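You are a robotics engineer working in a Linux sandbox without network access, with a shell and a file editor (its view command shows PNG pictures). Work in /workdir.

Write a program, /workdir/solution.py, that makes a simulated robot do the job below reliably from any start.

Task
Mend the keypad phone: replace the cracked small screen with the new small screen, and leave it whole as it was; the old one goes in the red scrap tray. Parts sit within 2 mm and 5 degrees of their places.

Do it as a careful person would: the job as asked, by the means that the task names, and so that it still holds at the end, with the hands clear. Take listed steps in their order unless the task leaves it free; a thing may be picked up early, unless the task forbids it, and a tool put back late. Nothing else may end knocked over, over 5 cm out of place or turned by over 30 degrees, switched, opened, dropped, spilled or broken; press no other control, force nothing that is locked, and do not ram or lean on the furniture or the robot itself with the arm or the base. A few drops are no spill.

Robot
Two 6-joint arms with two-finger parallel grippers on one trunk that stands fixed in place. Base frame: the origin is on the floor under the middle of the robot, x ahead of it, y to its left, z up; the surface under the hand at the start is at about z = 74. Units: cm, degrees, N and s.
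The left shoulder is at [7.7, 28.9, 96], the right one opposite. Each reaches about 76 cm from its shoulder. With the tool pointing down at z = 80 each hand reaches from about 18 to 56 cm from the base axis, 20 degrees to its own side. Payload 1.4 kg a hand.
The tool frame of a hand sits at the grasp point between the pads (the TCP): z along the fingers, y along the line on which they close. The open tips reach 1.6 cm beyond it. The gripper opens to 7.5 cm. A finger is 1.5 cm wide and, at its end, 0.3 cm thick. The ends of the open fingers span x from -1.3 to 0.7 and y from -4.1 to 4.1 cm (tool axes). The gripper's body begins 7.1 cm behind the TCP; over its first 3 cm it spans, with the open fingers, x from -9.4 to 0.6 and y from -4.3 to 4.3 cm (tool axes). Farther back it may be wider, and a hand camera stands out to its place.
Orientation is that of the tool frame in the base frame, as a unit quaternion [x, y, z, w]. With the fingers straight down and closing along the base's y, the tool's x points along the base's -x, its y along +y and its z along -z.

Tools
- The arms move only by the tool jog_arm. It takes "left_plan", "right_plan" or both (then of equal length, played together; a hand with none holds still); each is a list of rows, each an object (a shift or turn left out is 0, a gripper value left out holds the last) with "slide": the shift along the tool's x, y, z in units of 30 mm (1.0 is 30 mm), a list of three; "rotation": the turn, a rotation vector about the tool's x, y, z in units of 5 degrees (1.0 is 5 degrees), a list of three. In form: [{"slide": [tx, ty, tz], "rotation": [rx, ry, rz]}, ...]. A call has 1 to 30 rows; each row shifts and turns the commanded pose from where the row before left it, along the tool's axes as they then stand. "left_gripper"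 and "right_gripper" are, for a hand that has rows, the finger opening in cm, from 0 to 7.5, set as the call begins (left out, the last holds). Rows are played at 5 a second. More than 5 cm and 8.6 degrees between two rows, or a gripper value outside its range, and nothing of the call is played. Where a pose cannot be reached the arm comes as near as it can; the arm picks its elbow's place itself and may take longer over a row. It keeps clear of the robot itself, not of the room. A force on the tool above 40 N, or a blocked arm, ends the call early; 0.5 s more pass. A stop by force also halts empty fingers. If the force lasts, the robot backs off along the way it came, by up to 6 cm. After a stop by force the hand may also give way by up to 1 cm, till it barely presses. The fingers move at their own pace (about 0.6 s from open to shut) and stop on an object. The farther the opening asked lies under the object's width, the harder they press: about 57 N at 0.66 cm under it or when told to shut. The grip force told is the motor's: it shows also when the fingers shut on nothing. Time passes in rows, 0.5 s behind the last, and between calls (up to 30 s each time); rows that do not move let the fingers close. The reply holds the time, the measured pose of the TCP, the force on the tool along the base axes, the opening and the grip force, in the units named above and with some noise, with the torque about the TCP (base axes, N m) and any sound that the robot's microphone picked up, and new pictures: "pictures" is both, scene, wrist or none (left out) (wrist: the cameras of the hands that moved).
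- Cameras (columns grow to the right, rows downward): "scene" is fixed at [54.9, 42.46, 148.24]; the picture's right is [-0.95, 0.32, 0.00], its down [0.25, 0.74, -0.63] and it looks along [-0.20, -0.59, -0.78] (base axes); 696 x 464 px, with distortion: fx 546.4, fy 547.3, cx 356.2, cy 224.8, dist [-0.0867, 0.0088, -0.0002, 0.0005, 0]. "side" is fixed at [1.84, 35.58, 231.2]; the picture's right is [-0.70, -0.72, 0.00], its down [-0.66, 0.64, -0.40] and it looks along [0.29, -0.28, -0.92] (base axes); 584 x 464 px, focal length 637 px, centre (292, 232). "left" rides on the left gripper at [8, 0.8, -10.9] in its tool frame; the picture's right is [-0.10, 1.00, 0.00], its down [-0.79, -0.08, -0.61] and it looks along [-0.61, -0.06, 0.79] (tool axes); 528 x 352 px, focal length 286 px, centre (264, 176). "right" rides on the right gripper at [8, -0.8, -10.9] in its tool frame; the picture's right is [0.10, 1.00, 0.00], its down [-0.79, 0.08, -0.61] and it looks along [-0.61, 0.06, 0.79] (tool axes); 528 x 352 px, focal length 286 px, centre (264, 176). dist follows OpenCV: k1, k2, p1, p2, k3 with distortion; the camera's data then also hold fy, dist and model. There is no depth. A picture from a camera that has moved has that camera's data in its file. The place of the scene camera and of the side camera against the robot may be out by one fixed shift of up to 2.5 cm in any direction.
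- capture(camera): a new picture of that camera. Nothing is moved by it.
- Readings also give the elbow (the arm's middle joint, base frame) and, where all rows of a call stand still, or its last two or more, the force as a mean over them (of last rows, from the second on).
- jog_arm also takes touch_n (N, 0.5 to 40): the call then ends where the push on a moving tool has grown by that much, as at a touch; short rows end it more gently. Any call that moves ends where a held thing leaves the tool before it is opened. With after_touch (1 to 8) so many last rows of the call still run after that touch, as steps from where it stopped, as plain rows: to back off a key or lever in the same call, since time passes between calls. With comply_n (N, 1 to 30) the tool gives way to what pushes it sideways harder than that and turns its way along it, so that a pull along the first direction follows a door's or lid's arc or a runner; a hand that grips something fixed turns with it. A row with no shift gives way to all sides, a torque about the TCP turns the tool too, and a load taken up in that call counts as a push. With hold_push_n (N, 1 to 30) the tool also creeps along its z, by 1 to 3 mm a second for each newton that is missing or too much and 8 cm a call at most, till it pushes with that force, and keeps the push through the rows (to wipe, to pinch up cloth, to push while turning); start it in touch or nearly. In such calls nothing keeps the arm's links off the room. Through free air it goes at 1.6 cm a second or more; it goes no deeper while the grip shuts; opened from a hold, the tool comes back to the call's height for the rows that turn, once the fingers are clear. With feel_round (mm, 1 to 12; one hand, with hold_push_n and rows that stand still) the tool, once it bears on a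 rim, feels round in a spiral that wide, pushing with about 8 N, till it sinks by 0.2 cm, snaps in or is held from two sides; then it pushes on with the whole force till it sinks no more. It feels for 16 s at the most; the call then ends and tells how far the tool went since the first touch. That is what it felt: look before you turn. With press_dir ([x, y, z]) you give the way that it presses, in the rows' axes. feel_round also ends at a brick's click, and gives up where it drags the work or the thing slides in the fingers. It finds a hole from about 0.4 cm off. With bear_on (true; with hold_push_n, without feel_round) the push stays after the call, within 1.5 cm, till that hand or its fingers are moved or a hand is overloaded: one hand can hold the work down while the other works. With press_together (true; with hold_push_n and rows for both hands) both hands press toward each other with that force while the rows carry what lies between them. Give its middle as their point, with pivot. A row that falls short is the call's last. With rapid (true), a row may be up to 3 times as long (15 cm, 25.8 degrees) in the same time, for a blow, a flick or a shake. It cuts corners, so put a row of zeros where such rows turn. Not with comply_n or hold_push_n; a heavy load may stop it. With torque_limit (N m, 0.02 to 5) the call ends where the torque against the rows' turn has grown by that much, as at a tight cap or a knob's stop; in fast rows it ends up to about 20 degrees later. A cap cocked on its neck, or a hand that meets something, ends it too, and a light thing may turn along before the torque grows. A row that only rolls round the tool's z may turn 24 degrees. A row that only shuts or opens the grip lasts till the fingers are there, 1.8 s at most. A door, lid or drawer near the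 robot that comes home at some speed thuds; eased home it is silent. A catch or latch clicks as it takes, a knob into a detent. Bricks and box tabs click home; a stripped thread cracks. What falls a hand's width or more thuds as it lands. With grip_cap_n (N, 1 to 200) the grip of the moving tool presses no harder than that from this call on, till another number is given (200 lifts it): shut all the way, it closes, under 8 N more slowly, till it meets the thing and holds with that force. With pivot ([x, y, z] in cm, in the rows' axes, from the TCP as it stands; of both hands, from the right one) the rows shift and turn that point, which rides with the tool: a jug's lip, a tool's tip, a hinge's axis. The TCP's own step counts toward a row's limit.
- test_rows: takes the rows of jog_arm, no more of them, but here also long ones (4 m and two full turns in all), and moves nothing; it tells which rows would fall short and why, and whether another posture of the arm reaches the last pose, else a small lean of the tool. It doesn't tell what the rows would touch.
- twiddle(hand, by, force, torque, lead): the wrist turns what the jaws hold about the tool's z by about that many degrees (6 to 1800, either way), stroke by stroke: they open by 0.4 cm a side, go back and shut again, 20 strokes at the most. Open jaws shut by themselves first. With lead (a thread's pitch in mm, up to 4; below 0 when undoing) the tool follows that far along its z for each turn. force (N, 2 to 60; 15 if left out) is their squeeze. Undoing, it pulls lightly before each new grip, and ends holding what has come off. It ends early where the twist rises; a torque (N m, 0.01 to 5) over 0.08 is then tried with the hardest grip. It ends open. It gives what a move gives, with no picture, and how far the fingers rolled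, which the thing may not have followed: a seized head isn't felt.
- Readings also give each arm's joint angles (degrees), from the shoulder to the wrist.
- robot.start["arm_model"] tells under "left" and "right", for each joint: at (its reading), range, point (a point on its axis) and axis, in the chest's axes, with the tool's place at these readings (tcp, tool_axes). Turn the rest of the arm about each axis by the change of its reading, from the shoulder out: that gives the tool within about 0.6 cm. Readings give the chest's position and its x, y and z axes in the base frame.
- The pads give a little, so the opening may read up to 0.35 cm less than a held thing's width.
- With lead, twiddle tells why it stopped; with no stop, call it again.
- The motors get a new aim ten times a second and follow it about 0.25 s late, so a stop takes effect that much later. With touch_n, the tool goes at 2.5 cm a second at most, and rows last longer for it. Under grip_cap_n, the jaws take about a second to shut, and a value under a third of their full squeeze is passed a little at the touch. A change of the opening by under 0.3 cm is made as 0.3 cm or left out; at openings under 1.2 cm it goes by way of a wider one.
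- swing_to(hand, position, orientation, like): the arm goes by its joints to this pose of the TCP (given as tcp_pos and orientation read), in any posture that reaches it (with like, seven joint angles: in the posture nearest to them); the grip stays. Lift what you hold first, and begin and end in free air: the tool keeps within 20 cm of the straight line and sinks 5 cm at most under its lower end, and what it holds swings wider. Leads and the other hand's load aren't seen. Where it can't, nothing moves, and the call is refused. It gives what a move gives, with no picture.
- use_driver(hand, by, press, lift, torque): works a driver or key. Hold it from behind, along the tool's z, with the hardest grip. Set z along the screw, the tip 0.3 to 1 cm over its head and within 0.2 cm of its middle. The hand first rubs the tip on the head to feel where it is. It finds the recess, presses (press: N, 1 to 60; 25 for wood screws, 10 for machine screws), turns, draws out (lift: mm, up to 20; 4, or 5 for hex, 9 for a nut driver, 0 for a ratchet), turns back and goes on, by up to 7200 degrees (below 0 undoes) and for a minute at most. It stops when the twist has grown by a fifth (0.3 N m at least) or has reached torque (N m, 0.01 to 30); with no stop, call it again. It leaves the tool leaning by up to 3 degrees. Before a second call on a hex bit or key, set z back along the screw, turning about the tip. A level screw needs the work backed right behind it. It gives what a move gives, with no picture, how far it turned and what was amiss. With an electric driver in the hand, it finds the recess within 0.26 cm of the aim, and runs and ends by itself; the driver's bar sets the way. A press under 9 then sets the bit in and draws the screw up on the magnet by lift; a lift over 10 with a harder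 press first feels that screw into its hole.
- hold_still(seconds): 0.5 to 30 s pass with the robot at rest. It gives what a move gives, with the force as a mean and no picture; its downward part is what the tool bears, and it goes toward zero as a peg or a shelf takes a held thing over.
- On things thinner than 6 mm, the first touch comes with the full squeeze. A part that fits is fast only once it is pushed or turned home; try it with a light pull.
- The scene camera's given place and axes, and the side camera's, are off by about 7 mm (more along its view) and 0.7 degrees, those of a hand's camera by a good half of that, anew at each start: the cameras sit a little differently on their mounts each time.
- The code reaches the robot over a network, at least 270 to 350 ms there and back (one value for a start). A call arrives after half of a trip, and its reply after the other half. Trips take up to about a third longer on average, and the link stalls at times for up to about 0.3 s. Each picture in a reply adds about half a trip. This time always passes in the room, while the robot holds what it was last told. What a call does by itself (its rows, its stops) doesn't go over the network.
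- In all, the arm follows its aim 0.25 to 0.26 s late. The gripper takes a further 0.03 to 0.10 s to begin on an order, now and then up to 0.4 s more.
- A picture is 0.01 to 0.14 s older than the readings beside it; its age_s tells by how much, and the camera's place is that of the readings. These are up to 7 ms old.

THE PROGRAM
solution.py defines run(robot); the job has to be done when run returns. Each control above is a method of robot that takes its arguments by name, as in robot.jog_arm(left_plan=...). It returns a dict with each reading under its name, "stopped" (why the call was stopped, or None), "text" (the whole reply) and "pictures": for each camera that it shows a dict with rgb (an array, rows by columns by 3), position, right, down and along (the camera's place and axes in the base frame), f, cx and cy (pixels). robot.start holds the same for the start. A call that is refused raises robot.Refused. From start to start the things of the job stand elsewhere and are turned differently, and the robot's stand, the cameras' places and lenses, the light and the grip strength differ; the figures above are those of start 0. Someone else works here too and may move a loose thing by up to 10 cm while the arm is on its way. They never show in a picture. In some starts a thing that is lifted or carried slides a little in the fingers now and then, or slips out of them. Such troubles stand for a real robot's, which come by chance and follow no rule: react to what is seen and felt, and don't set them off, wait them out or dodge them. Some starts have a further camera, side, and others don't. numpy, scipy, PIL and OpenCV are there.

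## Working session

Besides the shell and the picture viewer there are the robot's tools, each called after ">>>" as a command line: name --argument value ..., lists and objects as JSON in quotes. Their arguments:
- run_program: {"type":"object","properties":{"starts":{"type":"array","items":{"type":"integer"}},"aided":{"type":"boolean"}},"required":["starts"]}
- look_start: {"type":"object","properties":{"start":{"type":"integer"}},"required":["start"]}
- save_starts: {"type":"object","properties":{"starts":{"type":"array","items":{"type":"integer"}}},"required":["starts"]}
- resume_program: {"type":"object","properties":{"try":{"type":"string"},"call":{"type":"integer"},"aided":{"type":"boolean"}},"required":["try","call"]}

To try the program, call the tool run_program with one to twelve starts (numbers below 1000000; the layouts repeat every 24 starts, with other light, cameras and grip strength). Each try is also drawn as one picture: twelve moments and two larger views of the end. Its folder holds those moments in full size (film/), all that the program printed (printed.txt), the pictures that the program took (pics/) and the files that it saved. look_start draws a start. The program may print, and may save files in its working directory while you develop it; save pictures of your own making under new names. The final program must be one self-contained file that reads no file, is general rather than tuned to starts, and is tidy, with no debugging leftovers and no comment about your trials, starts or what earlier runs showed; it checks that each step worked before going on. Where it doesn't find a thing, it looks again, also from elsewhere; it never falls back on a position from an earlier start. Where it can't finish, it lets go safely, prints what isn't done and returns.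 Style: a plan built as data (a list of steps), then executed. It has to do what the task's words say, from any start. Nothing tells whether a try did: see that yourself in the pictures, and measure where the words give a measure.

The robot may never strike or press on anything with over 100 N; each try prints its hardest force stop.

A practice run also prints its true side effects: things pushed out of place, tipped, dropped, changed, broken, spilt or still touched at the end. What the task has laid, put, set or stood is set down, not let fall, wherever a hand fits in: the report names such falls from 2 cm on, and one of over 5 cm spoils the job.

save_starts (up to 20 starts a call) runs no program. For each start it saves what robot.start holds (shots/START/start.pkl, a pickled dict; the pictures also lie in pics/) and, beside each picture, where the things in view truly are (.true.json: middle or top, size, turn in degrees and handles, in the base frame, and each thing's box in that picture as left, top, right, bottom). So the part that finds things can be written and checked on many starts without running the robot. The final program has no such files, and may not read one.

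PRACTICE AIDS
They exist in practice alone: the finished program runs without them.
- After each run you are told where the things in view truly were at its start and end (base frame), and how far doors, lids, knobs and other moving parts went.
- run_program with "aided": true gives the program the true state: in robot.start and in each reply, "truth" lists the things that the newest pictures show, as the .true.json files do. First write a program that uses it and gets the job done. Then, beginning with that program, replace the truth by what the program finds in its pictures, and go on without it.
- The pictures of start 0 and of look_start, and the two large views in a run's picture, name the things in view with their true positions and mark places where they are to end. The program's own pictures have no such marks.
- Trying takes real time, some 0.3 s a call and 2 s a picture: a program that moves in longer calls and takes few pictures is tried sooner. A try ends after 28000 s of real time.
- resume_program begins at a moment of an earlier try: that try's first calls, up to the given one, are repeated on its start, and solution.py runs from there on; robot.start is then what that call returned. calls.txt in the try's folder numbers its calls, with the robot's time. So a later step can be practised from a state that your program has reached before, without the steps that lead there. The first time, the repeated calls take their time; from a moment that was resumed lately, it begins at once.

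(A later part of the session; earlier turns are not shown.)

```bash
cd /workdir && sed -n 780,1111p solution.py
```

```text
    def find(self, thing, first):
        """Look for a thing: near where it was, then all over the bench, and with either hand."""
        for hand in self.hands_from(first):
            stations = [] if thing.place is None else [(levelled(thing.place, TABLE), height) for height in (12, 18)]
            stations += [(flat(x, hand.sign * y, TABLE), 19) for x, y in ((50, 12), (50, 30), (37, 4), (39, 22))]
            found = any(self.home_in(hand, self.look_at(hand, *station), thing) for station in stations)
            thing.decoys.clear()
            if found:
                thing.lost = False
                return
        raise Trouble(f"the {thing.name} is not to be seen")

    def locate(self, hand, thing):
        """Each arm's readings err in their own way, so a hand has to have seen for itself what it works on."""
        if thing.seen_by is not hand:
            self.find(thing, hand)

    def look_at(self, hand, target, height, opening=OPEN):
        """A picture from this height over the target, or from as near there as the arm gets."""
        viewpoint = hand.viewpoint(target, max(height, FREE_HEIGHT - target[2, 3]))
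        if viewpoint is None:
            return None
        self.take_turn(hand)
        with suppress(Trouble):
            hand.travel(viewpoint, FREE_HEIGHT, grip=opening)
        return hand.look()

    def map_bench(self, hand, near):
        """Note where the mat is bare around this point."""
        if view := self.look_at(hand, flat(*near, TABLE), 17, opening=1.5):
            like = view.from_above(hand.camera(), MAT, TABLE, np.nan)
            self.bare = np.where(np.isnan(like), self.bare, like > 0.25)

    def free_spot(self, part, hands, near):
        """The place on the bare mat, closest to `near`, at which these hands can work on the part."""
        bare = self.bare.copy()
        for thing in self.things:
            if thing is not part and thing.place is not None:
                bare &= ~thing.covers(BENCH + (0, 0, TABLE), 0.5)
        size = 2 * ((part.model.extent() + (1.0, 2.0)) / CELL).astype(int) + 1
        spots = BENCH[cv2.blur(np.float32(bare), tuple(size[::-1]), borderType=cv2.BORDER_CONSTANT) > 0.99][::7]
        for x, y, _ in spots[np.argsort(norm(spots[:, :2] - near, axis=1))][:300]:
            tips = [flat(x + ahead, y, TABLE) @ part.grip for ahead in (-1, 1)]
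            if all(hand.ease(*tips) > AT_EASE + 10 for hand in hands):
                return flat(x, y, TABLE)
        raise Trouble(f"there is no free place for the {part.name}")

    # ---- handling

    def take_turn(self, hand):
        """Move the other hand out of the way."""
        for other in self.active:
            if other is not hand:
                other.travel(flat(28, other.sign * 28, TABLE + 20), FREE_HEIGHT)
        self.active = [hand]

    def see_part(self, hand, part, *args, **options):
        """Measure a part that is about to be taken; a seated one is measured by way of the phone."""
        view = hand.look()
        self.see(hand, view, self.clamp if part.seated else part, *args, **options)
        self.update_places()
        return view

    def reach_round(self, hand, part, grip):
        """Bring the open fingers down on both sides of the part. Returns the last picture."""
        for count in range(8):
            hand.go(up(0.4) @ part.place @ grip, part.place @ grip, step=0.4)
            view = self.see_part(hand, part, JUST_SEEN, unsure=part)
            miss = (inv(part.place @ grip) @ hand.tip())[:3, 3]
            if (np.abs(miss) < (0.4, 0.25, part.leeway)).all():
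                return view
            if count % 2 and miss[2] > (0.3 if count == 1 else part.leeway):
                # A finger stands on a neighbour: ease that away, and come down with a narrower opening.
                if not part.seated:
                    hand.grip(min(part.width + 2.6, OPEN))
                hand.go(up(1.5) @ part.place @ grip, step=0.6)
                hand.go(up(1.2) @ part.place @ grip, grip=part.width + 0.6)
                self.see_part(hand, part, JUST_SEEN)
        raise Trouble(f"the fingers do not get round the {part.name}")

    def pick(self, hand, part, grip):
        """Close the fingers on the part's sides, just over the phone's rim if it sits in it, and lift it."""
        self.locate(hand, self.clamp if part.seated else part)
        self.update_places()
        self.take_turn(hand)
        opening = part.width + 1.1
        hand.travel(up(3.5) @ part.place @ grip, FREE_HEIGHT, grip=opening)
        self.see_part(hand, part, LEFT_THERE + NEAR_SEAT * (tilt_of(part.place) > 2), WIDE_SCAN)
        hand.go(up(1.2) @ part.place @ grip, step=0.6)
        self.see_part(hand, part, JUST_SEEN)
        for _ in range(5):
            view = self.reach_round(hand, part, grip)
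            if part.seated and part.twins:  # it shows how its twin has to look in this seat
                view.learn(part.model, inv(hand.camera()) @ part.place)
            hand.grip(0, grip_cap_n=part.squeeze)
            if abs(hand.width - part.width) < 0.15:
                break
            grip = up(0.04 if hand.width > part.width else -0.04) @ grip
            hand.grip(opening)
        else:
            raise Trouble(f"the fingers get no hold of the {part.name}")
        part.holder, part.held, part.seated = hand, inv(hand.tip()) @ part.place, False
        hand.go(up(part.clearance) @ hand.tip(), step=0.4)
        self.see_held(hand, part)

    def carry(self, hand, part, goal):
        """Take the held part across, just high enough to clear the phone, to a pose."""
        tip = goal @ inv(part.held)
        hand.travel(tip, TABLE + part.seat[2, 3] + part.clearance + (tip - goal)[2, 3])
        return self.see_held(hand, part)

    def let_go(self, hand, part, relief, gap):
        """Take the push off the part, open the fingers by `gap`, and lift them clear."""
        hand.go(up(relief) @ hand.tip(), pressing=True)
        part.place, part.holder = hand.tip() @ part.held, None
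        hand.grip(part.width + gap)
        with suppress(Trouble):  # the robot may stop here, taking the part that stays behind for a lost one
            hand.go(up(1.0) @ hand.tip(), step=0.8)
        hand.go(up(2.5) @ hand.tip(), step=0.8)

    def set_down(self, hand, part, spot):
        """Lower the held part till it touches, let go, and see where it has come to lie."""
        if not hand.ease(spot @ inv(part.held), up(3) @ spot @ inv(part.held)):
            part.held = inv(part.grip)
        self.carry(hand, part, up(1.5) @ spot)
        for touch in 4, 6, 9:  # the joints' friction may be mistaken for a light touch
            hand.go(up(-0.9) @ spot @ inv(part.held), step=0.2, pressing=True, touch_n=touch)
            self.see_held(hand, part)
            self.update_places()
            if part.place[2, 3] < spot[2, 3] + 0.5:
                break
        if part.place[2, 3] > spot[2, 3] + 1.1:
            self.bare &= ~part.covers(BENCH + (0, 0, TABLE))
            raise Trouble(f"something is in the way of the {part.name}")
        self.let_go(hand, part, 0.15, 1.0)
        part.place = levelled(part.place, spot[2, 3])
        self.see(hand, hand.look(), part, LEFT_THERE + spread(0, 0, 0.1, 0, 0, 0), WIDE_SCAN)

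    def fetch(self, hand, part):
        """Get a part into this hand. If it lies out of easy reach, it is first moved to the middle
        of the bench, with the other hand or with a steeper or flatter grip."""

        def ease(way):
            helper, grip = way
            return min(helper.ease(part.place @ grip, up(3.5) @ part.place @ grip), AT_EASE)

        self.update_places()
        grips = [part.grip @ pose(R=turn("y", lean)) for lean in (0, 20, -15)]
        ways = [(helper, grip) for grip in grips for helper in self.hands_from(hand)]
        helper, grip = (self.worker, part.grip) if part.seated else max(ways, key=ease)
        if helper is not hand or not np.allclose(grip, part.grip):
            near = (36, 0) if helper is not hand else (36, hand.sign * 12)
            self.map_bench(helper, near)
            spot = self.free_spot(part, [hand, helper], near)
            self.pick(helper, part, grip)
            self.set_down(helper, part, spot)
        self.pick(hand, part, part.grip)

    def insert(self, hand, part):
        """Line the held part up over its seat, press it in, and try again a little aside if it catches on a rim."""

        def measure(view, *args):
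            if view is None:
                raise Trouble(f"the {part.name} has turned in the fingers")
            self.see(hand, view, self.clamp, *args)
            return self.seat_error(part)

        def move(*offsets, **options):
            hand.go(*(self.clamp.place @ part.seat @ offset @ inv(part.held) for offset in offsets), **options)
            return measure(self.see_held(hand, part), JUST_SEEN)

        beside = flat(-1, 5.5 * hand.sign, part.clearance)
        measure(self.carry(hand, part, self.clamp.place @ part.seat @ beside), LEFT_THERE, WIDE_SCAN)
        move(up(part.clearance), step=0.8)
        for count, aside in enumerate((0, 0, -0.08, 0.08, 0, -0.14, 0.14, 0)):
            inside = part.entry * (0.5 + 0.05 * count)
            for _ in range(6):
                miss = move(flat(aside, 0, part.entry + 0.25), step=0.3)
                if norm(miss[:2] - (aside, 0)) < 0.07 and abs(miss[5]) < 0.7:
                    break
            miss = move(flat(aside, 0, -0.25), step=0.12, pressing=True)
            if miss[2] >= inside and norm(miss[:2]) < 0.12:
                miss = move(flat(aside, 0, -0.55), step=0.12, pressing=True)
            if miss[2] < inside:
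                return
        raise Trouble(f"the {part.name} does not go into its seat")

    def check_seat(self, hand, part, height):
        """See that the part sits in its place, no more than `height` too high."""
        view = hand.look()
        self.see(hand, view, self.clamp, JUST_SEEN, unsure=part)
        self.update_places()
        part.seated = False
        self.see(hand, view, part, NEAR_SEAT)
        miss = self.seat_error(part)
        part.seated = bool(norm(miss[:2]) < 0.15 and miss[2] < part.entry * 0.6 and norm(miss[3:]) < 2.5)
        if not part.seated or miss[2] > height:
            raise Trouble(f"the {part.name} does not sit right")

    def regroup(self):
        """After a trouble: empty the hands, and look for what has been lost sight of."""
        self.update_places()
        for part in self.parts.values():
            if hand := part.holder:
                hand.play([STILL] * 4)
                if hand.width < part.width - 1:
                    part.holder, part.lost = None, True
                else:
                    self.set_down(hand, part, self.free_spot(part, [hand], (36, hand.sign * 8)))
        for thing in self.things:
            if thing.lost:
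                self.find(thing, self.active[0])

    def retire(self):
        """Put down what is still held, and take both hands clear."""
        for part in self.parts.values():
            if hand := part.holder:
                hand.play(hand.rows_to(up(-4) @ hand.tip(), 0.2) if hand.ease(up(-4) @ hand.tip()) else [], touch_n=4)
                hand.grip(part.width + 1.2)
        with suppress(Trouble):
            self.take_turn(None)

    # ---- the steps of the plan; each does what is still to be done of it

    def survey(self):
        """Find the things, and give the work on the phone to the hand that reaches it better."""
        ease = {}
        for hand, thing in zip(self.hands, (self.parts["new"], self.tray)):
            self.find(self.clamp, hand)
            ease[hand] = hand.ease(self.clamp.place @ self.parts["new"].seat)
            self.find(thing, hand)
        self.worker = max(ease, key=ease.get)

    def put_aside(self, name):
        """Take a part off the phone and lay it on the mat."""
        part, near = self.parts[name], (36, self.worker.sign * 14)
        if part.seated or self.clamp.covers(part.place[:3, 3], 3.0):
            self.locate(self.worker, self.clamp)
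            self.map_bench(self.worker, near)
            spot = self.free_spot(part, [self.worker], near)
            self.fetch(self.worker, part)
            self.set_down(self.worker, part, spot)

    def scrap(self, name):
        """Lay a part in the scrap tray."""
        part, tray = self.parts[name], self.tray

        def over_tray(hand, height):
            return flat(*tray.place[:2, 3], TABLE + height, np.clip(hand.bearing(tray.place), -45, 45))

        if part.seated or not tray.covers(part.place[:3, 3], -3.0):
            hand = max(self.hands_from(self.worker), key=lambda hand: min(hand.ease(over_tray(hand, 3.5)), AT_EASE))
            self.locate(hand, tray)
            self.fetch(hand, part)
            view = self.carry(hand, part, over_tray(hand, 3.5)) or hand.look()
            if not (self.fits(hand, view, tray, LEFT_THERE, WIDE_SCAN) or self.identify(hand, view, tray, 0.4)):
                raise tray.missing()
            self.set_down(hand, part, over_tray(hand, 0.4))
        if not tray.covers(part.place[:3, 3], -3.0):
            raise Trouble(f"the {part.name} is not in the {tray.name}")

    def recheck_scrap(self, name):
        """Look at the tray afresh, and put the part back in it if it has been moved out."""
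        for thing in self.tray, self.parts[name]:
            self.find(thing, self.tray.seen_by)
        self.scrap(name)

    def fit(self, name):
        """Put a part in its seat in the phone."""
        part, hand = self.parts[name], self.worker
        if not part.seated:
            self.locate(hand, self.clamp)
            self.fetch(hand, part)
            self.insert(hand, part)
            self.let_go(hand, part, 0.05, 0.5)
            part.seated = True
            self.check_seat(hand, part, part.entry)

    def snap_shut(self, name):
        """Press the part home with shut fingers, on the bridge between its windows, and see that it is flush."""
        part, hand = self.parts[name], self.worker
        self.fit(name)
        bridge = part.seat @ flat(0.15, 0, 1.1)
        self.take_turn(hand)
        hand.travel(up(2.5) @ self.clamp.place @ bridge, FREE_HEIGHT, grip=0)
        hand.grip(0)
        self.see(hand, hand.look(), self.clamp, LEFT_THERE, WIDE_SCAN, unsure=part)
        for lift in 0.8, 0.3:
            hand.go(up(lift) @ self.clamp.place @ bridge, step=0.4)
            self.see(hand, hand.look(), self.clamp, JUST_SEEN, unsure=part)
        for push in 18, 22, 26, 30:
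            hand.play([STILL] * 5, hold_push_n=push, press_dir=list(hand.tool()[:3, :3].T @ (0, 0, -1.0)))
            if "snap" in hand.reply["text"]:
                break
        for lift in 2.5, 2.0:
            hand.go(up(lift) @ self.clamp.place @ bridge, step=0.6)
        hand.grip(OPEN)
        self.check_seat(hand, part, 0.06)


PLAN = [
    ("find the phone, the scrap tray and the new screen", Job.survey),
    ("take the cover off", Job.put_aside, "cover"),
    ("take the carrier off with the keypad on it", Job.put_aside, "carrier"),
    ("put the cracked screen in the scrap tray", Job.scrap, "old"),
    ("fit the new screen", Job.fit, "new"),
    ("put the carrier and the keypad back", Job.fit, "carrier"),
    ("put the cover back", Job.fit, "cover"),
    ("press the cover home", Job.snap_shut, "cover"),
    ("see that the cracked screen is still in the scrap tray", Job.recheck_scrap, "old"),
]


def attempt(job, title, step, *arguments):
    """Do one step of the plan, regrouping after each trouble; tells whether it got done."""
    for _ in range(TRIES):
        try:
            job.regroup()
            step(job, *arguments)
            return True
        except Trouble as trouble:
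            print(f"{title}: {trouble}")
    return False


def run(robot):
    job, steps = Job(robot), list(PLAN)
    while steps and attempt(job, *steps[0]):
        steps.pop(0)
    job.retire()
    print("Not done: " + "; ".join(title for title, *_ in steps) if steps else "The phone is mended.")
```

View /workdir/runs/034_start221/film.png

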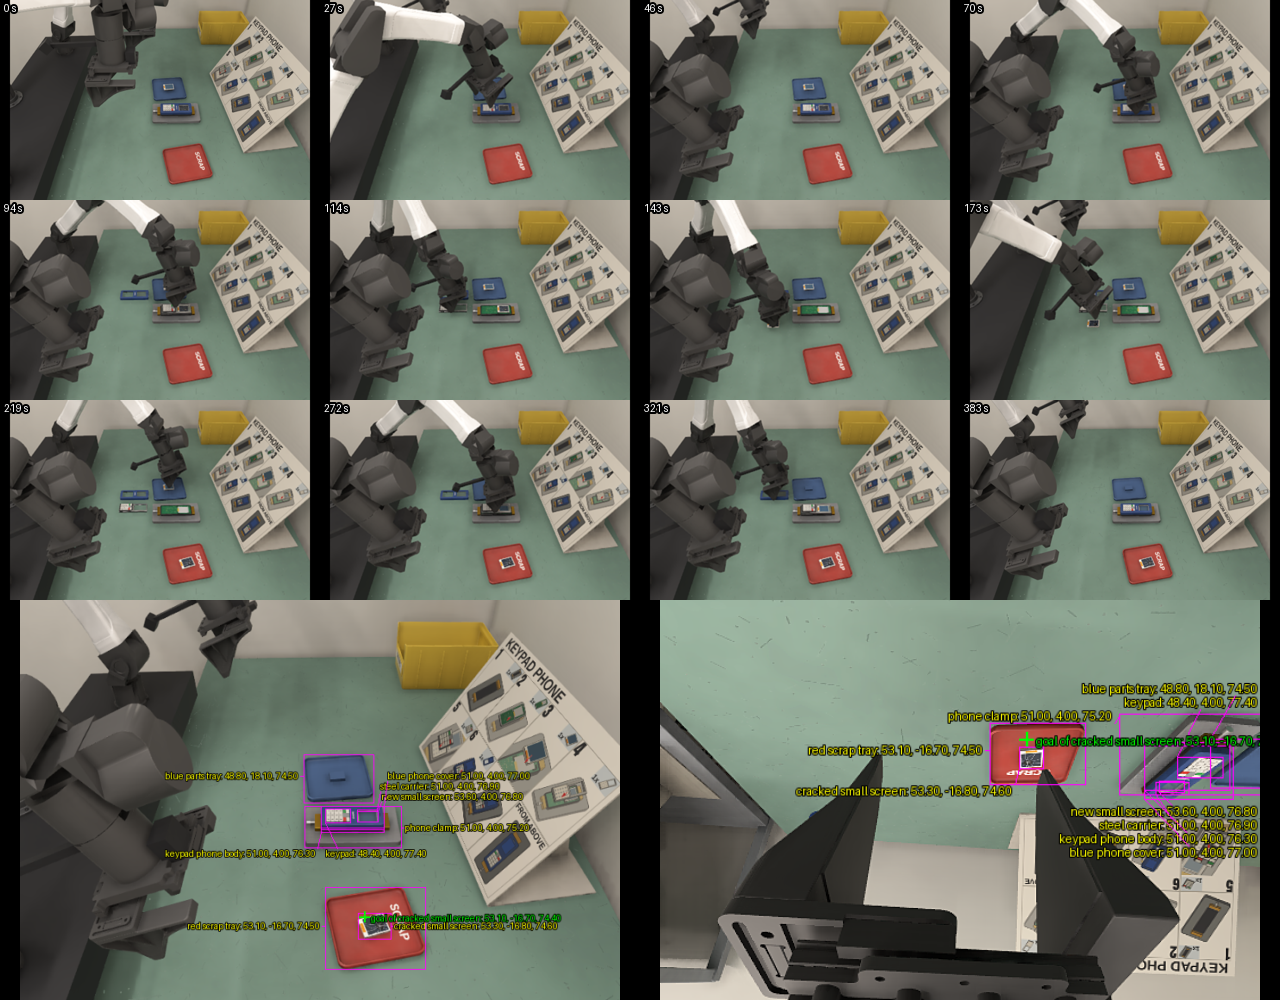

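>>> run_program --starts '[224,225,226,227,228,229,230,231,232,233,234,235]'

```text
start 224: the program ran to its end; ended at 354 s after 240 calls; force stops 0; side effects: none; picture: runs/035_start224/film.png
truly, at the start (base frame, cm): new small screen middle [49.8, 17.9, 75.3], turned -69.0 degrees; steel carrier middle [51.0, -6.0, 76.9], turned -90.0 degrees; keypad middle [48.4, -6.0, 77.4], turned -90.0 degrees; keypad phone body middle [51.0, -6.0, 76.3], turned -90.0 degrees; blue phone cover middle [51.0, -6.0, 77.0], turned -90.0 degrees; cracked small screen middle [53.6, -6.0, 76.8], turned -90.0 degrees; red scrap tray top [52.2, -25.2, 74.4], turned -119.0 degrees; red scrap tray middle [52.2, -25.2, 74.5], turned -119.0 degrees; phone clamp middle [51.0, -6.0, 75.2], turned -90.0 degrees; blue parts tray middle [49.8, 17.9, 74.5], turned -69.0 degrees
truly, at the end (base frame, cm): new small screen middle [53.6, -6.0, 76.8], turned -90.0 degrees; steel carrier middle [51.0, -6.0, 76.9], turned -90.0 degrees; keypad middle [48.4, -6.0, 77.4], turned -90.0 degrees; keypad phone body middle [51.0, -6.0, 76.3], turned -90.0 degrees; blue phone cover middle [51.0, -6.0, 77.0], turned -90.0 degrees; cracked small screen middle [52.3, -25.3, 74.6], turned -84.0 degrees; red scrap tray top [52.2, -25.2, 74.4], turned -119.0 degrees; blue parts tray middle [49.8, 17.9, 74.5], turned -69.0 degrees; red scrap tray middle [52.2, -25.2, 74.5], turned -119.0 degrees; phone clamp middle [51.0, -6.0, 75.2], turned -90.0 degrees
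take the carrier off with the keypad on it: the right hand was stopped: stopped in row 8 (right hand): the held thing left the tool; the commanded pose is now the measured one
The phone is mended.

start 225: the program ran to its end; ended at 334 s after 213 calls; force stops 0; side effects: none; picture: runs/035_start225/film.png
truly, at the start (base frame, cm): new small screen middle [49.4, 22.6, 75.3], turned -69.0 degrees; keypad middle [48.4, 4.0, 77.4], turned -90.0 degrees; keypad phone body middle [51.0, 4.0, 76.3], turned -90.0 degrees; blue phone cover middle [51.0, 4.0, 77.0], turned -90.0 degrees; cracked small screen middle [53.6, 4.0, 76.8], turned -90.0 degrees; red scrap tray top [44.8, -17.0, 74.4], turned -57.0 degrees; red scrap tray middle [44.8, -17.0, 74.5], turned -57.0 degrees; blue parts tray middle [49.4, 22.6, 74.5], turned -69.0 degrees; phone clamp middle [51.0, 4.0, 75.2], turned -90.0 degrees; keypad phone leaflet middle [74.7, 6.7, 87.3], turned -100.0 degrees
truly, at the end (base frame, cm): new small screen middle [53.6, 4.0, 76.8], turned -90.0 degrees; steel carrier middle [51.0, 4.0, 76.9], turned -90.0 degrees; keypad middle [48.4, 4.0, 77.4], turned -90.0 degrees; keypad phone body middle [51.0, 4.0, 76.3], turned -90.0 degrees; blue phone cover middle [51.0, 4.0, 77.0], turned -90.0 degrees; cracked small screen middle [44.7, -16.9, 74.6], turned -71.0 degrees; red scrap tray top [44.8, -17.0, 74.4], turned -57.0 degrees; red scrap tray middle [44.8, -17.0, 74.5], turned -57.0 degrees; blue parts tray middle [49.4, 22.6, 74.5], turned -69.0 degrees; phone clamp middle [51.0, 4.0, 75.2], turned -90.0 degrees
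The phone is mended.

start 226: the program ran to its end; ended at 320 s after 209 calls; force stops 0; side effects: none; picture: runs/035_start226/film.png
truly, at the start (base frame, cm): new small screen middle [53.6, 24.8, 75.3], turned -110.0 degrees; steel carrier middle [51.0, 9.0, 76.9], turned -90.0 degrees; keypad middle [48.4, 9.0, 77.4], turned -90.0 degrees; keypad phone body middle [51.0, 9.0, 76.3], turned -90.0 degrees; blue phone cover middle [51.0, 9.0, 77.0], turned -90.0 degrees; cracked small screen middle [53.6, 9.0, 76.8], turned -90.0 degrees; red scrap tray top [52.7, -14.4, 74.4], turned -61.0 degrees; blue parts tray middle [53.6, 24.8, 74.5], turned -110.0 degrees; phone clamp middle [51.0, 9.0, 75.2], turned -90.0 degrees; red scrap tray middle [52.7, -14.4, 74.5], turned -61.0 degrees
truly, at the end (base frame, cm): new small screen middle [53.6, 9.0, 76.8], turned -90.0 degrees; steel carrier middle [51.0, 9.0, 76.9], turned -90.0 degrees; keypad middle [48.4, 9.0, 77.4], turned -90.0 degrees; keypad phone body middle [51.0, 9.0, 76.3], turned -90.0 degrees; blue phone cover middle [51.0, 9.0, 77.0], turned -90.0 degrees; cracked small screen middle [52.7, -14.4, 74.6], turned -73.0 degrees; red scrap tray top [52.7, -14.4, 74.4], turned -61.0 degrees; blue parts tray middle [53.6, 24.8, 74.5], turned -110.0 degrees; red scrap tray middle [52.7, -14.4, 74.5], turned -61.0 degrees; phone clamp middle [51.0, 9.0, 75.2], turned -90.0 degrees
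The phone is mended.

start 227: the program ran to its end; ended at 325 s after 217 calls; force stops 0; side effects: none; picture: runs/035_start227/film.png
truly, at the start (base frame, cm): new small screen middle [56.6, 14.2, 75.3], turned -106.0 degrees; steel carrier middle [51.0, -6.0, 76.9], turned -90.0 degrees; keypad middle [48.4, -6.0, 77.4], turned -90.0 degrees; keypad phone body middle [51.0, -6.0, 76.3], turned -90.0 degrees; blue phone cover middle [51.0, -6.0, 77.0], turned -90.0 degrees; cracked small screen middle [53.6, -6.0, 76.8], turned -90.0 degrees; red scrap tray top [45.7, -20.4, 74.4], turned -83.0 degrees; red scrap tray middle [45.7, -20.4, 74.5], turned -83.0 degrees; phone clamp middle [51.0, -6.0, 75.2], turned -90.0 degrees; blue parts tray middle [56.6, 14.2, 74.5], turned -106.0 degrees
truly, at the end (base frame, cm): new small screen middle [53.6, -6.0, 76.8], turned -90.0 degrees; steel carrier middle [51.0, -6.0, 76.9], turned -90.0 degrees; keypad middle [48.4, -6.0, 77.4], turned -90.0 degrees; keypad phone body middle [51.0, -6.0, 76.3], turned -90.0 degrees; blue phone cover middle [51.0, -6.0, 77.0], turned -90.0 degrees; cracked small screen middle [45.9, -20.5, 74.6], turned -78.0 degrees; red scrap tray top [45.7, -20.4, 74.4], turned -83.0 degrees; red scrap tray middle [45.7, -20.4, 74.5], turned -83.0 degrees; phone clamp middle [51.0, -6.0, 75.2], turned -90.0 degrees; blue parts tray middle [56.6, 14.2, 74.5], turned -106.0 degrees
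The phone is mended.

start 228: the program ran to its end; ended at 324 s after 230 calls; force stops 0; side effects: none; picture: runs/035_start228/film.png
truly, at the start (base frame, cm): new small screen middle [50.0, 27.4, 75.3], turned -94.0 degrees; steel carrier middle [51.0, 14.0, 76.9], turned -90.0 degrees; keypad middle [48.4, 14.0, 77.4], turned -90.0 degrees; keypad phone body middle [51.0, 14.0, 76.3], turned -90.0 degrees; blue phone cover middle [51.0, 14.0, 77.0], turned -90.0 degrees; cracked small screen middle [53.6, 14.0, 76.8], turned -90.0 degrees; red scrap tray top [45.8, -1.9, 74.4], turned -120.0 degrees; blue parts tray middle [50.0, 27.4, 74.5], turned -94.0 degrees; red scrap tray middle [45.8, -1.9, 74.5], turned -120.0 degrees; phone clamp middle [51.0, 14.0, 75.2], turned -90.0 degrees
truly, at the end (base frame, cm): new small screen middle [53.6, 14.0, 76.8], turned -90.0 degrees; steel carrier middle [51.0, 14.0, 76.9], turned -90.0 degrees; keypad middle [48.4, 14.0, 77.4], turned -90.0 degrees; keypad phone body middle [51.0, 14.0, 76.3], turned -90.0 degrees; blue phone cover middle [51.0, 14.0, 77.0], turned -90.0 degrees; cracked small screen middle [45.8, -1.9, 74.6], turned -131.0 degrees; red scrap tray top [45.8, -1.9, 74.4], turned -120.0 degrees; blue parts tray middle [50.0, 27.4, 74.5], turned -94.0 degrees; phone clamp middle [51.0, 14.0, 75.2], turned -90.0 degrees; red scrap tray middle [45.8, -1.9, 74.5], turned -120.0 degrees
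put the carrier and the keypad back: the carrier does not sit right
The phone is mended.

start 229: the program ran to its end; ended at 319 s after 221 calls; force stops 0; side effects: none; picture: runs/035_start229/film.png
truly, at the start (base frame, cm): new small screen middle [51.3, 19.2, 75.3], turned -65.0 degrees; steel carrier middle [51.0, -6.0, 76.9], turned -90.0 degrees; keypad middle [48.4, -6.0, 77.4], turned -90.0 degrees; keypad phone body middle [51.0, -6.0, 76.3], turned -90.0 degrees; blue phone cover middle [51.0, -6.0, 77.0], turned -90.0 degrees; cracked small screen middle [53.6, -6.0, 76.8], turned -90.0 degrees; red scrap tray top [49.8, -26.9, 74.4], turned -109.0 degrees; red scrap tray middle [49.8, -26.9, 74.5], turned -109.0 degrees; phone clamp middle [51.0, -6.0, 75.2], turned -90.0 degrees; blue parts tray middle [51.3, 19.2, 74.5], turned -65.0 degrees
truly, at the end (base frame, cm): new small screen middle [53.6, -6.0, 76.8], turned -90.0 degrees; steel carrier middle [51.0, -6.0, 76.9], turned -90.0 degrees; keypad middle [48.4, -6.0, 77.4], turned -90.0 degrees; keypad phone body middle [51.0, -6.0, 76.3], turned -90.0 degrees; blue phone cover middle [51.0, -6.0, 77.0], turned -90.0 degrees; cracked small screen middle [49.8, -27.0, 74.6], turned -86.0 degrees; red scrap tray top [49.8, -26.9, 74.4], turned -109.0 degrees; red scrap tray middle [49.8, -26.9, 74.5], turned -109.0 degrees; blue parts tray middle [51.3, 19.2, 74.5], turned -65.0 degrees; phone clamp middle [51.0, -6.0, 75.2], turned -90.0 degrees
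The phone is mended.

start 230: the program ran to its end; ended at 374 s after 238 calls; force stops 0; side effects: none; picture: runs/035_start230/film.png
truly, at the start (base frame, cm): new small screen middle [47.6, 28.7, 75.3], turned -79.0 degrees; steel carrier middle [51.0, 4.0, 76.9], turned -90.0 degrees; keypad middle [48.4, 4.0, 77.4], turned -90.0 degrees; keypad phone body middle [51.0, 4.0, 76.3], turned -90.0 degrees; blue phone cover middle [51.0, 4.0, 77.0], turned -90.0 degrees; cracked small screen middle [53.6, 4.0, 76.8], turned -90.0 degrees; red scrap tray top [52.4, -13.2, 74.4], turned -82.0 degrees; blue parts tray middle [47.6, 28.7, 74.5], turned -79.0 degrees; phone clamp middle [51.0, 4.0, 75.2], turned -90.0 degrees; red scrap tray middle [52.4, -13.2, 74.5], turned -82.0 degrees
truly, at the end (base frame, cm): new small screen middle [53.6, 4.0, 76.8], turned -90.0 degrees; steel carrier middle [51.0, 4.0, 76.9], turned -90.0 degrees; keypad middle [48.4, 4.0, 77.4], turned -90.0 degrees; keypad phone body middle [51.0, 4.0, 76.3], turned -90.0 degrees; blue phone cover middle [51.0, 4.0, 77.0], turned -90.0 degrees; cracked small screen middle [52.6, -13.3, 74.6], turned -72.0 degrees; red scrap tray top [52.4, -13.2, 74.4], turned -82.0 degrees; blue parts tray middle [47.6, 28.7, 74.5], turned -79.0 degrees; red scrap tray middle [52.4, -13.2, 74.5], turned -82.0 degrees; phone clamp middle [51.0, 4.0, 75.2], turned -90.0 degrees
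fit the new screen: the new screen is not where it was
The phone is mended.

start 231: the program ran to its end; ended at 390 s after 263 calls; force stops 0; side effects: none; picture: runs/035_start231/film.png
truly, at the start (base frame, cm): new small screen middle [50.4, 33.0, 75.3], turned -94.0 degrees; steel carrier middle [56.0, 14.0, 76.9], turned -90.0 degrees; keypad middle [53.4, 14.0, 77.4], turned -90.0 degrees; keypad phone body middle [56.0, 14.0, 76.3], turned -90.0 degrees; blue phone cover middle [56.0, 14.0, 77.0], turned -90.0 degrees; cracked small screen middle [58.6, 14.0, 76.8], turned -90.0 degrees; red scrap tray top [51.2, -8.2, 74.4], turned -73.0 degrees; blue parts tray middle [50.4, 33.0, 74.5], turned -94.0 degrees; red scrap tray middle [51.2, -8.2, 74.5], turned -73.0 degrees; phone clamp middle [56.0, 14.0, 75.2], turned -90.0 degrees
truly, at the end (base frame, cm): new small screen middle [58.6, 14.0, 76.8], turned -90.0 degrees; steel carrier middle [56.0, 14.0, 76.9], turned -90.0 degrees; keypad middle [53.4, 14.0, 77.4], turned -90.0 degrees; keypad phone body middle [56.0, 14.0, 76.3], turned -90.0 degrees; blue phone cover middle [56.0, 14.0, 77.0], turned -90.0 degrees; cracked small screen middle [51.2, -8.1, 74.6], turned -66.0 degrees; red scrap tray top [51.2, -8.2, 74.4], turned -73.0 degrees; blue parts tray middle [50.4, 33.0, 74.5], turned -94.0 degrees; red scrap tray middle [51.2, -8.2, 74.5], turned -73.0 degrees; phone clamp middle [56.0, 14.0, 75.2], turned -90.0 degrees
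fit the new screen: the new screen is not where it was
The phone is mended.

start 232: the program ran to its end; ended at 306 s after 201 calls; force stops 0; side effects: none; picture: runs/035_start232/film.png
truly, at the start (base frame, cm): new small screen middle [56.2, 22.9, 75.3], turned -76.0 degrees; keypad middle [48.4, 4.0, 77.4], turned -90.0 degrees; keypad phone body middle [51.0, 4.0, 76.3], turned -90.0 degrees; blue phone cover middle [51.0, 4.0, 77.0], turned -90.0 degrees; cracked small screen middle [53.6, 4.0, 76.8], turned -90.0 degrees; red scrap tray top [48.7, -13.9, 74.4], turned -79.0 degrees; red scrap tray middle [48.7, -13.9, 74.5], turned -79.0 degrees; phone clamp middle [51.0, 4.0, 75.2], turned -90.0 degrees; blue parts tray middle [56.2, 22.9, 74.5], turned -76.0 degrees; keypad phone leaflet middle [77.7, 6.7, 87.3], turned -94.0 degrees
truly, at the end (base frame, cm): new small screen middle [53.6, 4.0, 76.8], turned -90.0 degrees; steel carrier middle [51.0, 4.0, 76.9], turned -90.0 degrees; keypad middle [48.4, 4.0, 77.4], turned -90.0 degrees; keypad phone body middle [51.0, 4.0, 76.3], turned -90.0 degrees; blue phone cover middle [51.0, 4.0, 77.0], turned -90.0 degrees; cracked small screen middle [49.0, -14.0, 74.6], turned -69.0 degrees; red scrap tray top [48.7, -13.9, 74.4], turned -79.0 degrees; red scrap tray middle [48.7, -13.9, 74.5], turned -79.0 degrees; blue parts tray middle [56.2, 22.9, 74.5], turned -76.0 degrees; phone clamp middle [51.0, 4.0, 75.2], turned -90.0 degrees
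The phone is mended.

start 233: the program ran to its end; ended at 288 s after 188 calls; force stops 0; side effects: none; picture: runs/035_start233/film.png
truly, at the start (base frame, cm): new small screen middle [47.0, 26.3, 75.3], turned -124.0 degrees; steel carrier middle [51.0, 9.0, 76.9], turned -90.0 degrees; keypad middle [48.4, 9.0, 77.4], turned -90.0 degrees; keypad phone body middle [51.0, 9.0, 76.3], turned -90.0 degrees; blue phone cover middle [51.0, 9.0, 77.0], turned -90.0 degrees; cracked small screen middle [53.6, 9.0, 76.8], turned -90.0 degrees; red scrap tray top [46.9, -6.9, 74.4], turned -67.0 degrees; red scrap tray middle [46.9, -6.9, 74.5], turned -67.0 degrees; blue parts tray middle [47.0, 26.3, 74.5], turned -124.0 degrees; phone clamp middle [51.0, 9.0, 75.2], turned -90.0 degrees
truly, at the end (base frame, cm): new small screen middle [53.6, 9.0, 76.8], turned -90.0 degrees; steel carrier middle [51.0, 9.0, 76.9], turned -90.0 degrees; keypad middle [48.4, 9.0, 77.4], turned -90.0 degrees; keypad phone body middle [51.0, 9.0, 76.3], turned -90.0 degrees; blue phone cover middle [51.0, 9.0, 77.0], turned -90.0 degrees; cracked small screen middle [46.9, -7.0, 74.6], turned -135.0 degrees; red scrap tray top [46.9, -6.9, 74.4], turned -67.0 degrees; blue parts tray middle [47.0, 26.3, 74.5], turned -124.0 degrees; red scrap tray middle [46.9, -6.9, 74.5], turned -67.0 degrees; phone clamp middle [51.0, 9.0, 75.2], turned -90.0 degrees
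The phone is mended.

start 234: the program ran to its end; ended at 332 s after 220 calls; force stops 0; side effects: none; picture: runs/035_start234/film.png
truly, at the start (base frame, cm): new small screen middle [47.8, 19.2, 75.3], turned -91.0 degrees; steel carrier middle [51.0, -6.0, 76.9], turned -90.0 degrees; keypad middle [48.4, -6.0, 77.4], turned -90.0 degrees; keypad phone body middle [51.0, -6.0, 76.3], turned -90.0 degrees; blue phone cover middle [51.0, -6.0, 77.0], turned -90.0 degrees; cracked small screen middle [53.6, -6.0, 76.8], turned -90.0 degrees; red scrap tray top [46.3, -24.1, 74.4], turned -92.0 degrees; blue parts tray middle [47.8, 19.2, 74.5], turned -91.0 degrees; red scrap tray middle [46.3, -24.1, 74.5], turned -92.0 degrees; phone clamp middle [51.0, -6.0, 75.2], turned -90.0 degrees
truly, at the end (base frame, cm): new small screen middle [53.6, -6.0, 76.8], turned -90.0 degrees; steel carrier middle [51.0, -6.0, 76.9], turned -90.0 degrees; keypad middle [48.4, -6.0, 77.4], turned -90.0 degrees; keypad phone body middle [51.0, -6.0, 76.3], turned -90.0 degrees; blue phone cover middle [51.0, -6.0, 77.0], turned -90.0 degrees; cracked small screen middle [46.5, -24.1, 74.6], turned -81.0 degrees; red scrap tray top [46.3, -24.1, 74.4], turned -92.0 degrees; red scrap tray middle [46.3, -24.1, 74.5], turned -92.0 degrees; blue parts tray middle [47.8, 19.2, 74.5], turned -91.0 degrees; phone clamp middle [51.0, -6.0, 75.2], turned -90.0 degrees
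The phone is mended.

start 235: the program ran to its end; ended at 360 s after 221 calls; force stops 0; side effects: none; picture: runs/035_start235/film.png
truly, at the start (base frame, cm): new small screen middle [44.9, 39.1, 75.3], turned -118.0 degrees; steel carrier middle [51.0, 14.0, 76.9], turned -90.0 degrees; keypad middle [48.4, 14.0, 77.4], turned -90.0 degrees; keypad phone body middle [51.0, 14.0, 76.3], turned -90.0 degrees; blue phone cover middle [51.0, 14.0, 77.0], turned -90.0 degrees; cracked small screen middle [53.6, 14.0, 76.8], turned -90.0 degrees; red scrap tray top [54.5, -3.9, 74.4], turned -82.0 degrees; blue parts tray middle [44.9, 39.1, 74.5], turned -118.0 degrees; phone clamp middle [51.0, 14.0, 75.2], turned -90.0 degrees; red scrap tray middle [54.5, -3.9, 74.5], turned -82.0 degrees
truly, at the end (base frame, cm): new small screen middle [53.6, 14.0, 76.8], turned -90.0 degrees; steel carrier middle [51.0, 14.0, 76.9], turned -90.0 degrees; keypad middle [48.4, 14.0, 77.4], turned -90.0 degrees; keypad phone body middle [51.0, 14.0, 76.3], turned -90.0 degrees; blue phone cover middle [51.0, 14.0, 77.0], turned -90.0 degrees; cracked small screen middle [54.7, -3.9, 74.6], turned -64.0 degrees; red scrap tray top [54.6, -3.9, 74.4], turned -82.0 degrees; blue parts tray middle [44.9, 39.1, 74.5], turned -118.0 degrees; phone clamp middle [51.0, 14.0, 75.2], turned -90.0 degrees; red scrap tray middle [54.6, -3.9, 74.5], turned -82.0 degrees
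fit the new screen: the new screen is not where it was
The phone is mended.
```

```bash
cd /workdir && cat dev/pm.py; echo ----; cat dev/mock.py; echo ----; ls runs/035_start231/pics | head -5; ls runs/035_start231/pics | wc -l; head -5 runs/035_start231/calls.txt | cut -c1-300
```

```text
import sys,glob,cv2,numpy as np
run=sys.argv[1];ks=sys.argv[2].split(',');y0,y1,x0,x1=map(int,sys.argv[3].split(','));sc=float(sys.argv[4])
ims=[]
for k in ks:
    f=[f for f in glob.glob(f'runs/{run}/pics/{int(k):03d}_*.png') if 'left' in f or 'right' in f][0]
    im=cv2.resize(cv2.imread(f)[y0:y1,x0:x1],None,fx=sc,fy=sc,interpolation=cv2.INTER_CUBIC);cv2.putText(im,k,(4,16),0,.6,(0,255,255),1);ims.append(im)
n=max(1,1900//ims[0].shape[1]);ims+=[ims[0]*0]*(-len(ims)%n)
cv2.imwrite('pics/a.png',np.vstack([np.hstack(ims[i:i+n]) for i in range(0,len(ims),n)]))
----
# replays a try's pictures through a build (readings are taken from the next picture's camera pose)
import sys,glob,json,cv2,pickle,types,numpy as np
from scipy.spatial.transform import Rotation
run,build=sys.argv[1],sys.argv[2]
G={}; exec(open(build).read(),G); exec(open('dev/spy.py').read().replace("open('trace.txt'","open('dev/mock_trace.txt'").replace("open('log.pkl'","open('dev/mock_log.pkl'"),G)
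def pic(f):
    d=json.load(open(f[:-3]+'json')); d['rgb']=cv2.imread(f)[...,::-1].copy(); return d
files=[f for f in sorted(glob.glob(f'runs/{run}/pics/*.png')) if f.endswith(('left.png','right.png'))]
st=pickle.load(open('shots/%d/start.pkl'%(int(run.split('start')[1])%24),'rb'))
mount={}
for s in('left','right'):
    mount[s]=np.linalg.inv(G['View'](st['pictures'][s]).stated)@G['pose'](st[s+'_tcp_pos'],Rotation.from_quat(st[s+'_orientation']).as_matrix())
class R:
    Refused=KeyError
    def __init__(r):
        r.start=dict(st,pictures={s:pic(f'runs/{run}/pics/000_{s}.png') for s in mount}); r.files=files[2:]; r.w={s:7.49 for s in mount}
        for s in mount: r.start.update(r.read(s,r.start['pictures'][s]))
    def read(r,s,p):
        T=G['View'](p).stated@mount[s]
        return {s+'_tcp_pos':T[:3,3],s+'_orientation':Rotation.from_matrix(T[:3,:3]).as_quat(),s+'_width':r.w[s],s+'_force':[0,0,0],s+'_grasp_force':0}
    def jog_arm(r,**k):
        s='left' if 'left_plan' in k else 'right'; g=k.get(s+'_gripper')
        if g is not None: r.w[s]=g or (0 if 'grip_cap_n' not in k else min((3.08,3.95,4.68),key=lambda w:abs(w+1.1-r.w[s])))
        f=[f for f in r.files if s in f[-10:]]
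        return dict(r.read(s,pic(f[0])) if f else r.read(s,r.start['pictures'][s]),stopped=None,text='')
    def capture(r,camera):
        f=r.files.pop(0); assert camera in f[-10:],f
        G['say']('pic',f[-13:]); return dict(pictures={camera:pic(f)},text='')
G['wrap'](G['Hand'],'sight',after=lambda h,res,*a:G['say']('   err',h.errors,'dz %.2f'%(h.tool()-h.read)[2,3]))
G['run'](R())
----
000_left.json
000_left.png
000_right.json
000_right.png
000_scene.json
232
1 3.4 s jog_arm
2 5.7 s jog_arm
3 6.0 s capture
4 8.9 s jog_arm
5 9.3 s capture
```

View /workdir/runs/035_start231/film.png

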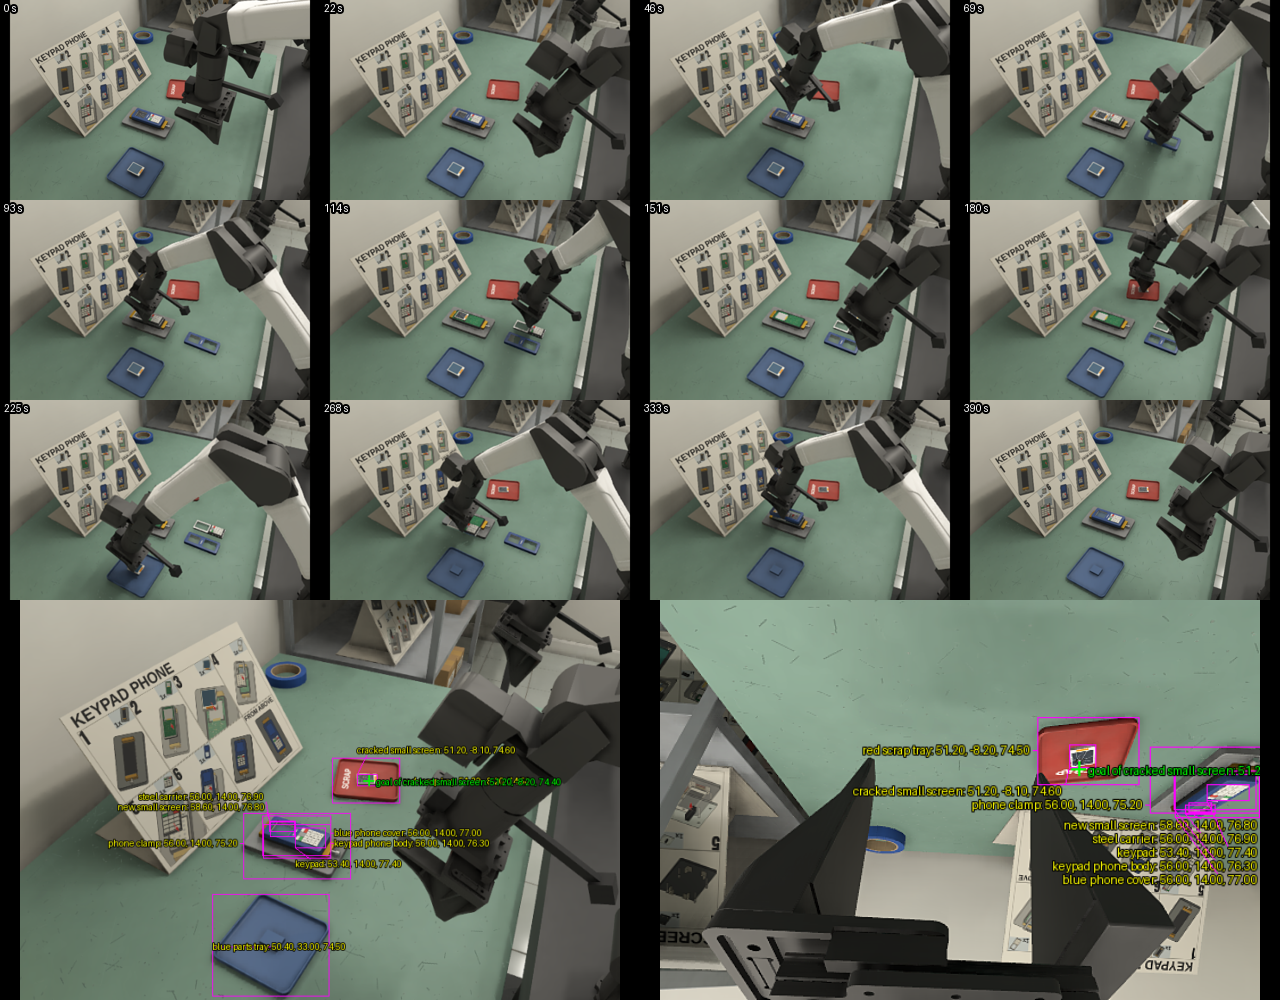

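```bash
cd /workdir && for r in 035_start231 035_start230 035_start235 034_start212 034_start220; do echo "=== $r"; timeout 500 python dev/mock.py $r final.py 2>&1 | tail -3; grep -n -B14 -A22 "not where" dev/mock_trace.txt | cut -c1-170 | head -48; cp dev/mock_trace.txt dev/mock_$r.txt; done 2>&1 | head -230
```

```text
=== 035_start231
                             ^^^^^^^^^^^^^^^^^
AssertionError: runs/035_start231/pics/111_right.png

145-#71    err [ 0.26  0.11  0.23  1.57  0.56 -0.58  0.64 -0.99  0.12] dz -0.25
146-#71 see phone 0.95  at [56.   12.82 73.99 -0.02  0.    3.24] tip/cracked screen [-0.07  0.09  3.62] 
147-#72    TEXT [''] [0, 0, 0]
148-#72 pic /091_left.png
149-#73    err [ 0.29  0.03  0.38  1.53  0.59 -0.54  0.71 -0.98  0.13] dz -0.23
150-#73 see phone 0.94  tip/cracked screen [0.02 0.05 1.42] 
151-#74    TEXT [''] [0, 0, 0]
152-#74 pic /093_left.png
153-#75    err [ 0.18 -0.04  0.52  1.48  0.62 -0.53  0.75 -0.98  0.14] dz -0.22
154-#75 see phone 0.80  tip/cracked screen [-0.06  0.05  0.13] 
155-#76    TEXT [''] [0, 0, 0]
156-#76 pic /097_left.png
157-#77    err [ 0.18 -0.04  0.52  1.48  0.62 -0.53  0.75 -0.98  0.14] dz -0.22
158-#77 see phone 0.46  tip/cracked screen [-0.05  0.1   0.84] 
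159:#77 !!TROUBLE the phone is not where it was
160-#77 == find phone left
161-#78    TEXT [''] [0, 0, 0]
162-#78 pic /099_left.png
163-#79 spot left phone None
164-#80    TEXT [''] [0, 0, 0]
165-#80 pic /102_left.png
166-#81 spot left phone None
167-#82    TEXT [''] [0, 0, 0]
168-#82 pic /107_left.png
169-#83 spot left phone None
170-#84    TEXT [''] [0, 0, 0]
171-#84 Traceback (most recent call last):
172-  File "<string>", line 61, in run
173-  File "<string>", line 1108, in run
174-  File "<string>", line 1098, in attempt
175-  File "<string>", line 992, in regroup
176-  File "<string>", line 25, in g
177-  File "<string>", line 786, in find
178-  File "<string>", line 786, in <genexpr>
179-  File "<string>", line 806, in look_at
180-  File "<string>", line 506, in look
181-  File "<string>", line 10, in f
=== 035_start230
                             ^^^^^^^^^^^^^^^^^
AssertionError: runs/035_start230/pics/031_right.png

=== 035_start235
                             ^^^^^^^^^^^^^^^^^
AssertionError: runs/035_start235/pics/015_right.png

=== 034_start212
                             ^^^^^^^^^^^^^^^^^
AssertionError: runs/034_start212/pics/107_left.png

144-#66    err [-0.14 -0.45  0.15 -3.46  0.08 -0.61 -1.26 -0.74  0.07] dz 0.65
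145-#66 see phone 0.94  at [51.87 -6.87 74.12  0.1   0.03 -2.39] tip/cracked screen [-0.13 -0.26  3.62] 
146-#67    TEXT [''] [0, 0, 0]
147-#67 pic 084_right.png
148-#68    err [-0.38 -0.46  0.15 -3.46  0.07 -0.7  -1.28 -0.7   0.07] dz 0.65
149-#68 see phone 0.94  tip/cracked screen [-0.   -0.14  1.3 ] 
150-#69    TEXT [''] [0, 0, 0]
151-#69 pic 086_right.png
152-#70    err [-0.29 -0.56  0.28 -3.5   0.04 -0.64 -1.24 -0.71  0.08] dz 0.69
153-#70 see phone 0.77  tip/cracked screen [-0.01  0.04  0.13] 
154-#71    TEXT [''] [0, 0, 0]
155-#71 pic 090_right.png
156-#72    err [-0.29 -0.56  0.28 -3.5   0.04 -0.64 -1.24 -0.71  0.08] dz 0.69
157-#72 see phone 0.50  tip/cracked screen [ 0.03 -0.11  0.78] 
158:#72 !!TROUBLE the phone is not where it was
159-#72 == find phone right
160-#73    TEXT [''] [0, 0, 0]
161-#73 pic 092_right.png
162-#74 spot right phone None
163-#75    TEXT [''] [0, 0, 0]
164-#75 pic 095_right.png
165-#76 spot right phone None
166-#77    TEXT [''] [0, 0, 0]
167-#77 pic 097_right.png
168-#78 spot right phone None
169-#79    TEXT [''] [0, 0, 0]
170-#79 pic 103_right.png
171-#80 spot right phone None
172-#81    TEXT [''] [0, 0, 0]
173-#81 Traceback (most recent call last):
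174-  File "<string>", line 61, in run
175-  File "<string>", line 1108, in run
176-  File "<string>", line 1098, in attempt
177-  File "<string>", line 992, in regroup
178-  File "<string>", line 25, in g
179-  File "<string>", line 786, in find
180-  File "<string>", line 786, in <genexpr>
=== 034_start220
                             ^^^^^^^^^^^^^^^^^
AssertionError: runs/034_start220/pics/132_right.png
```

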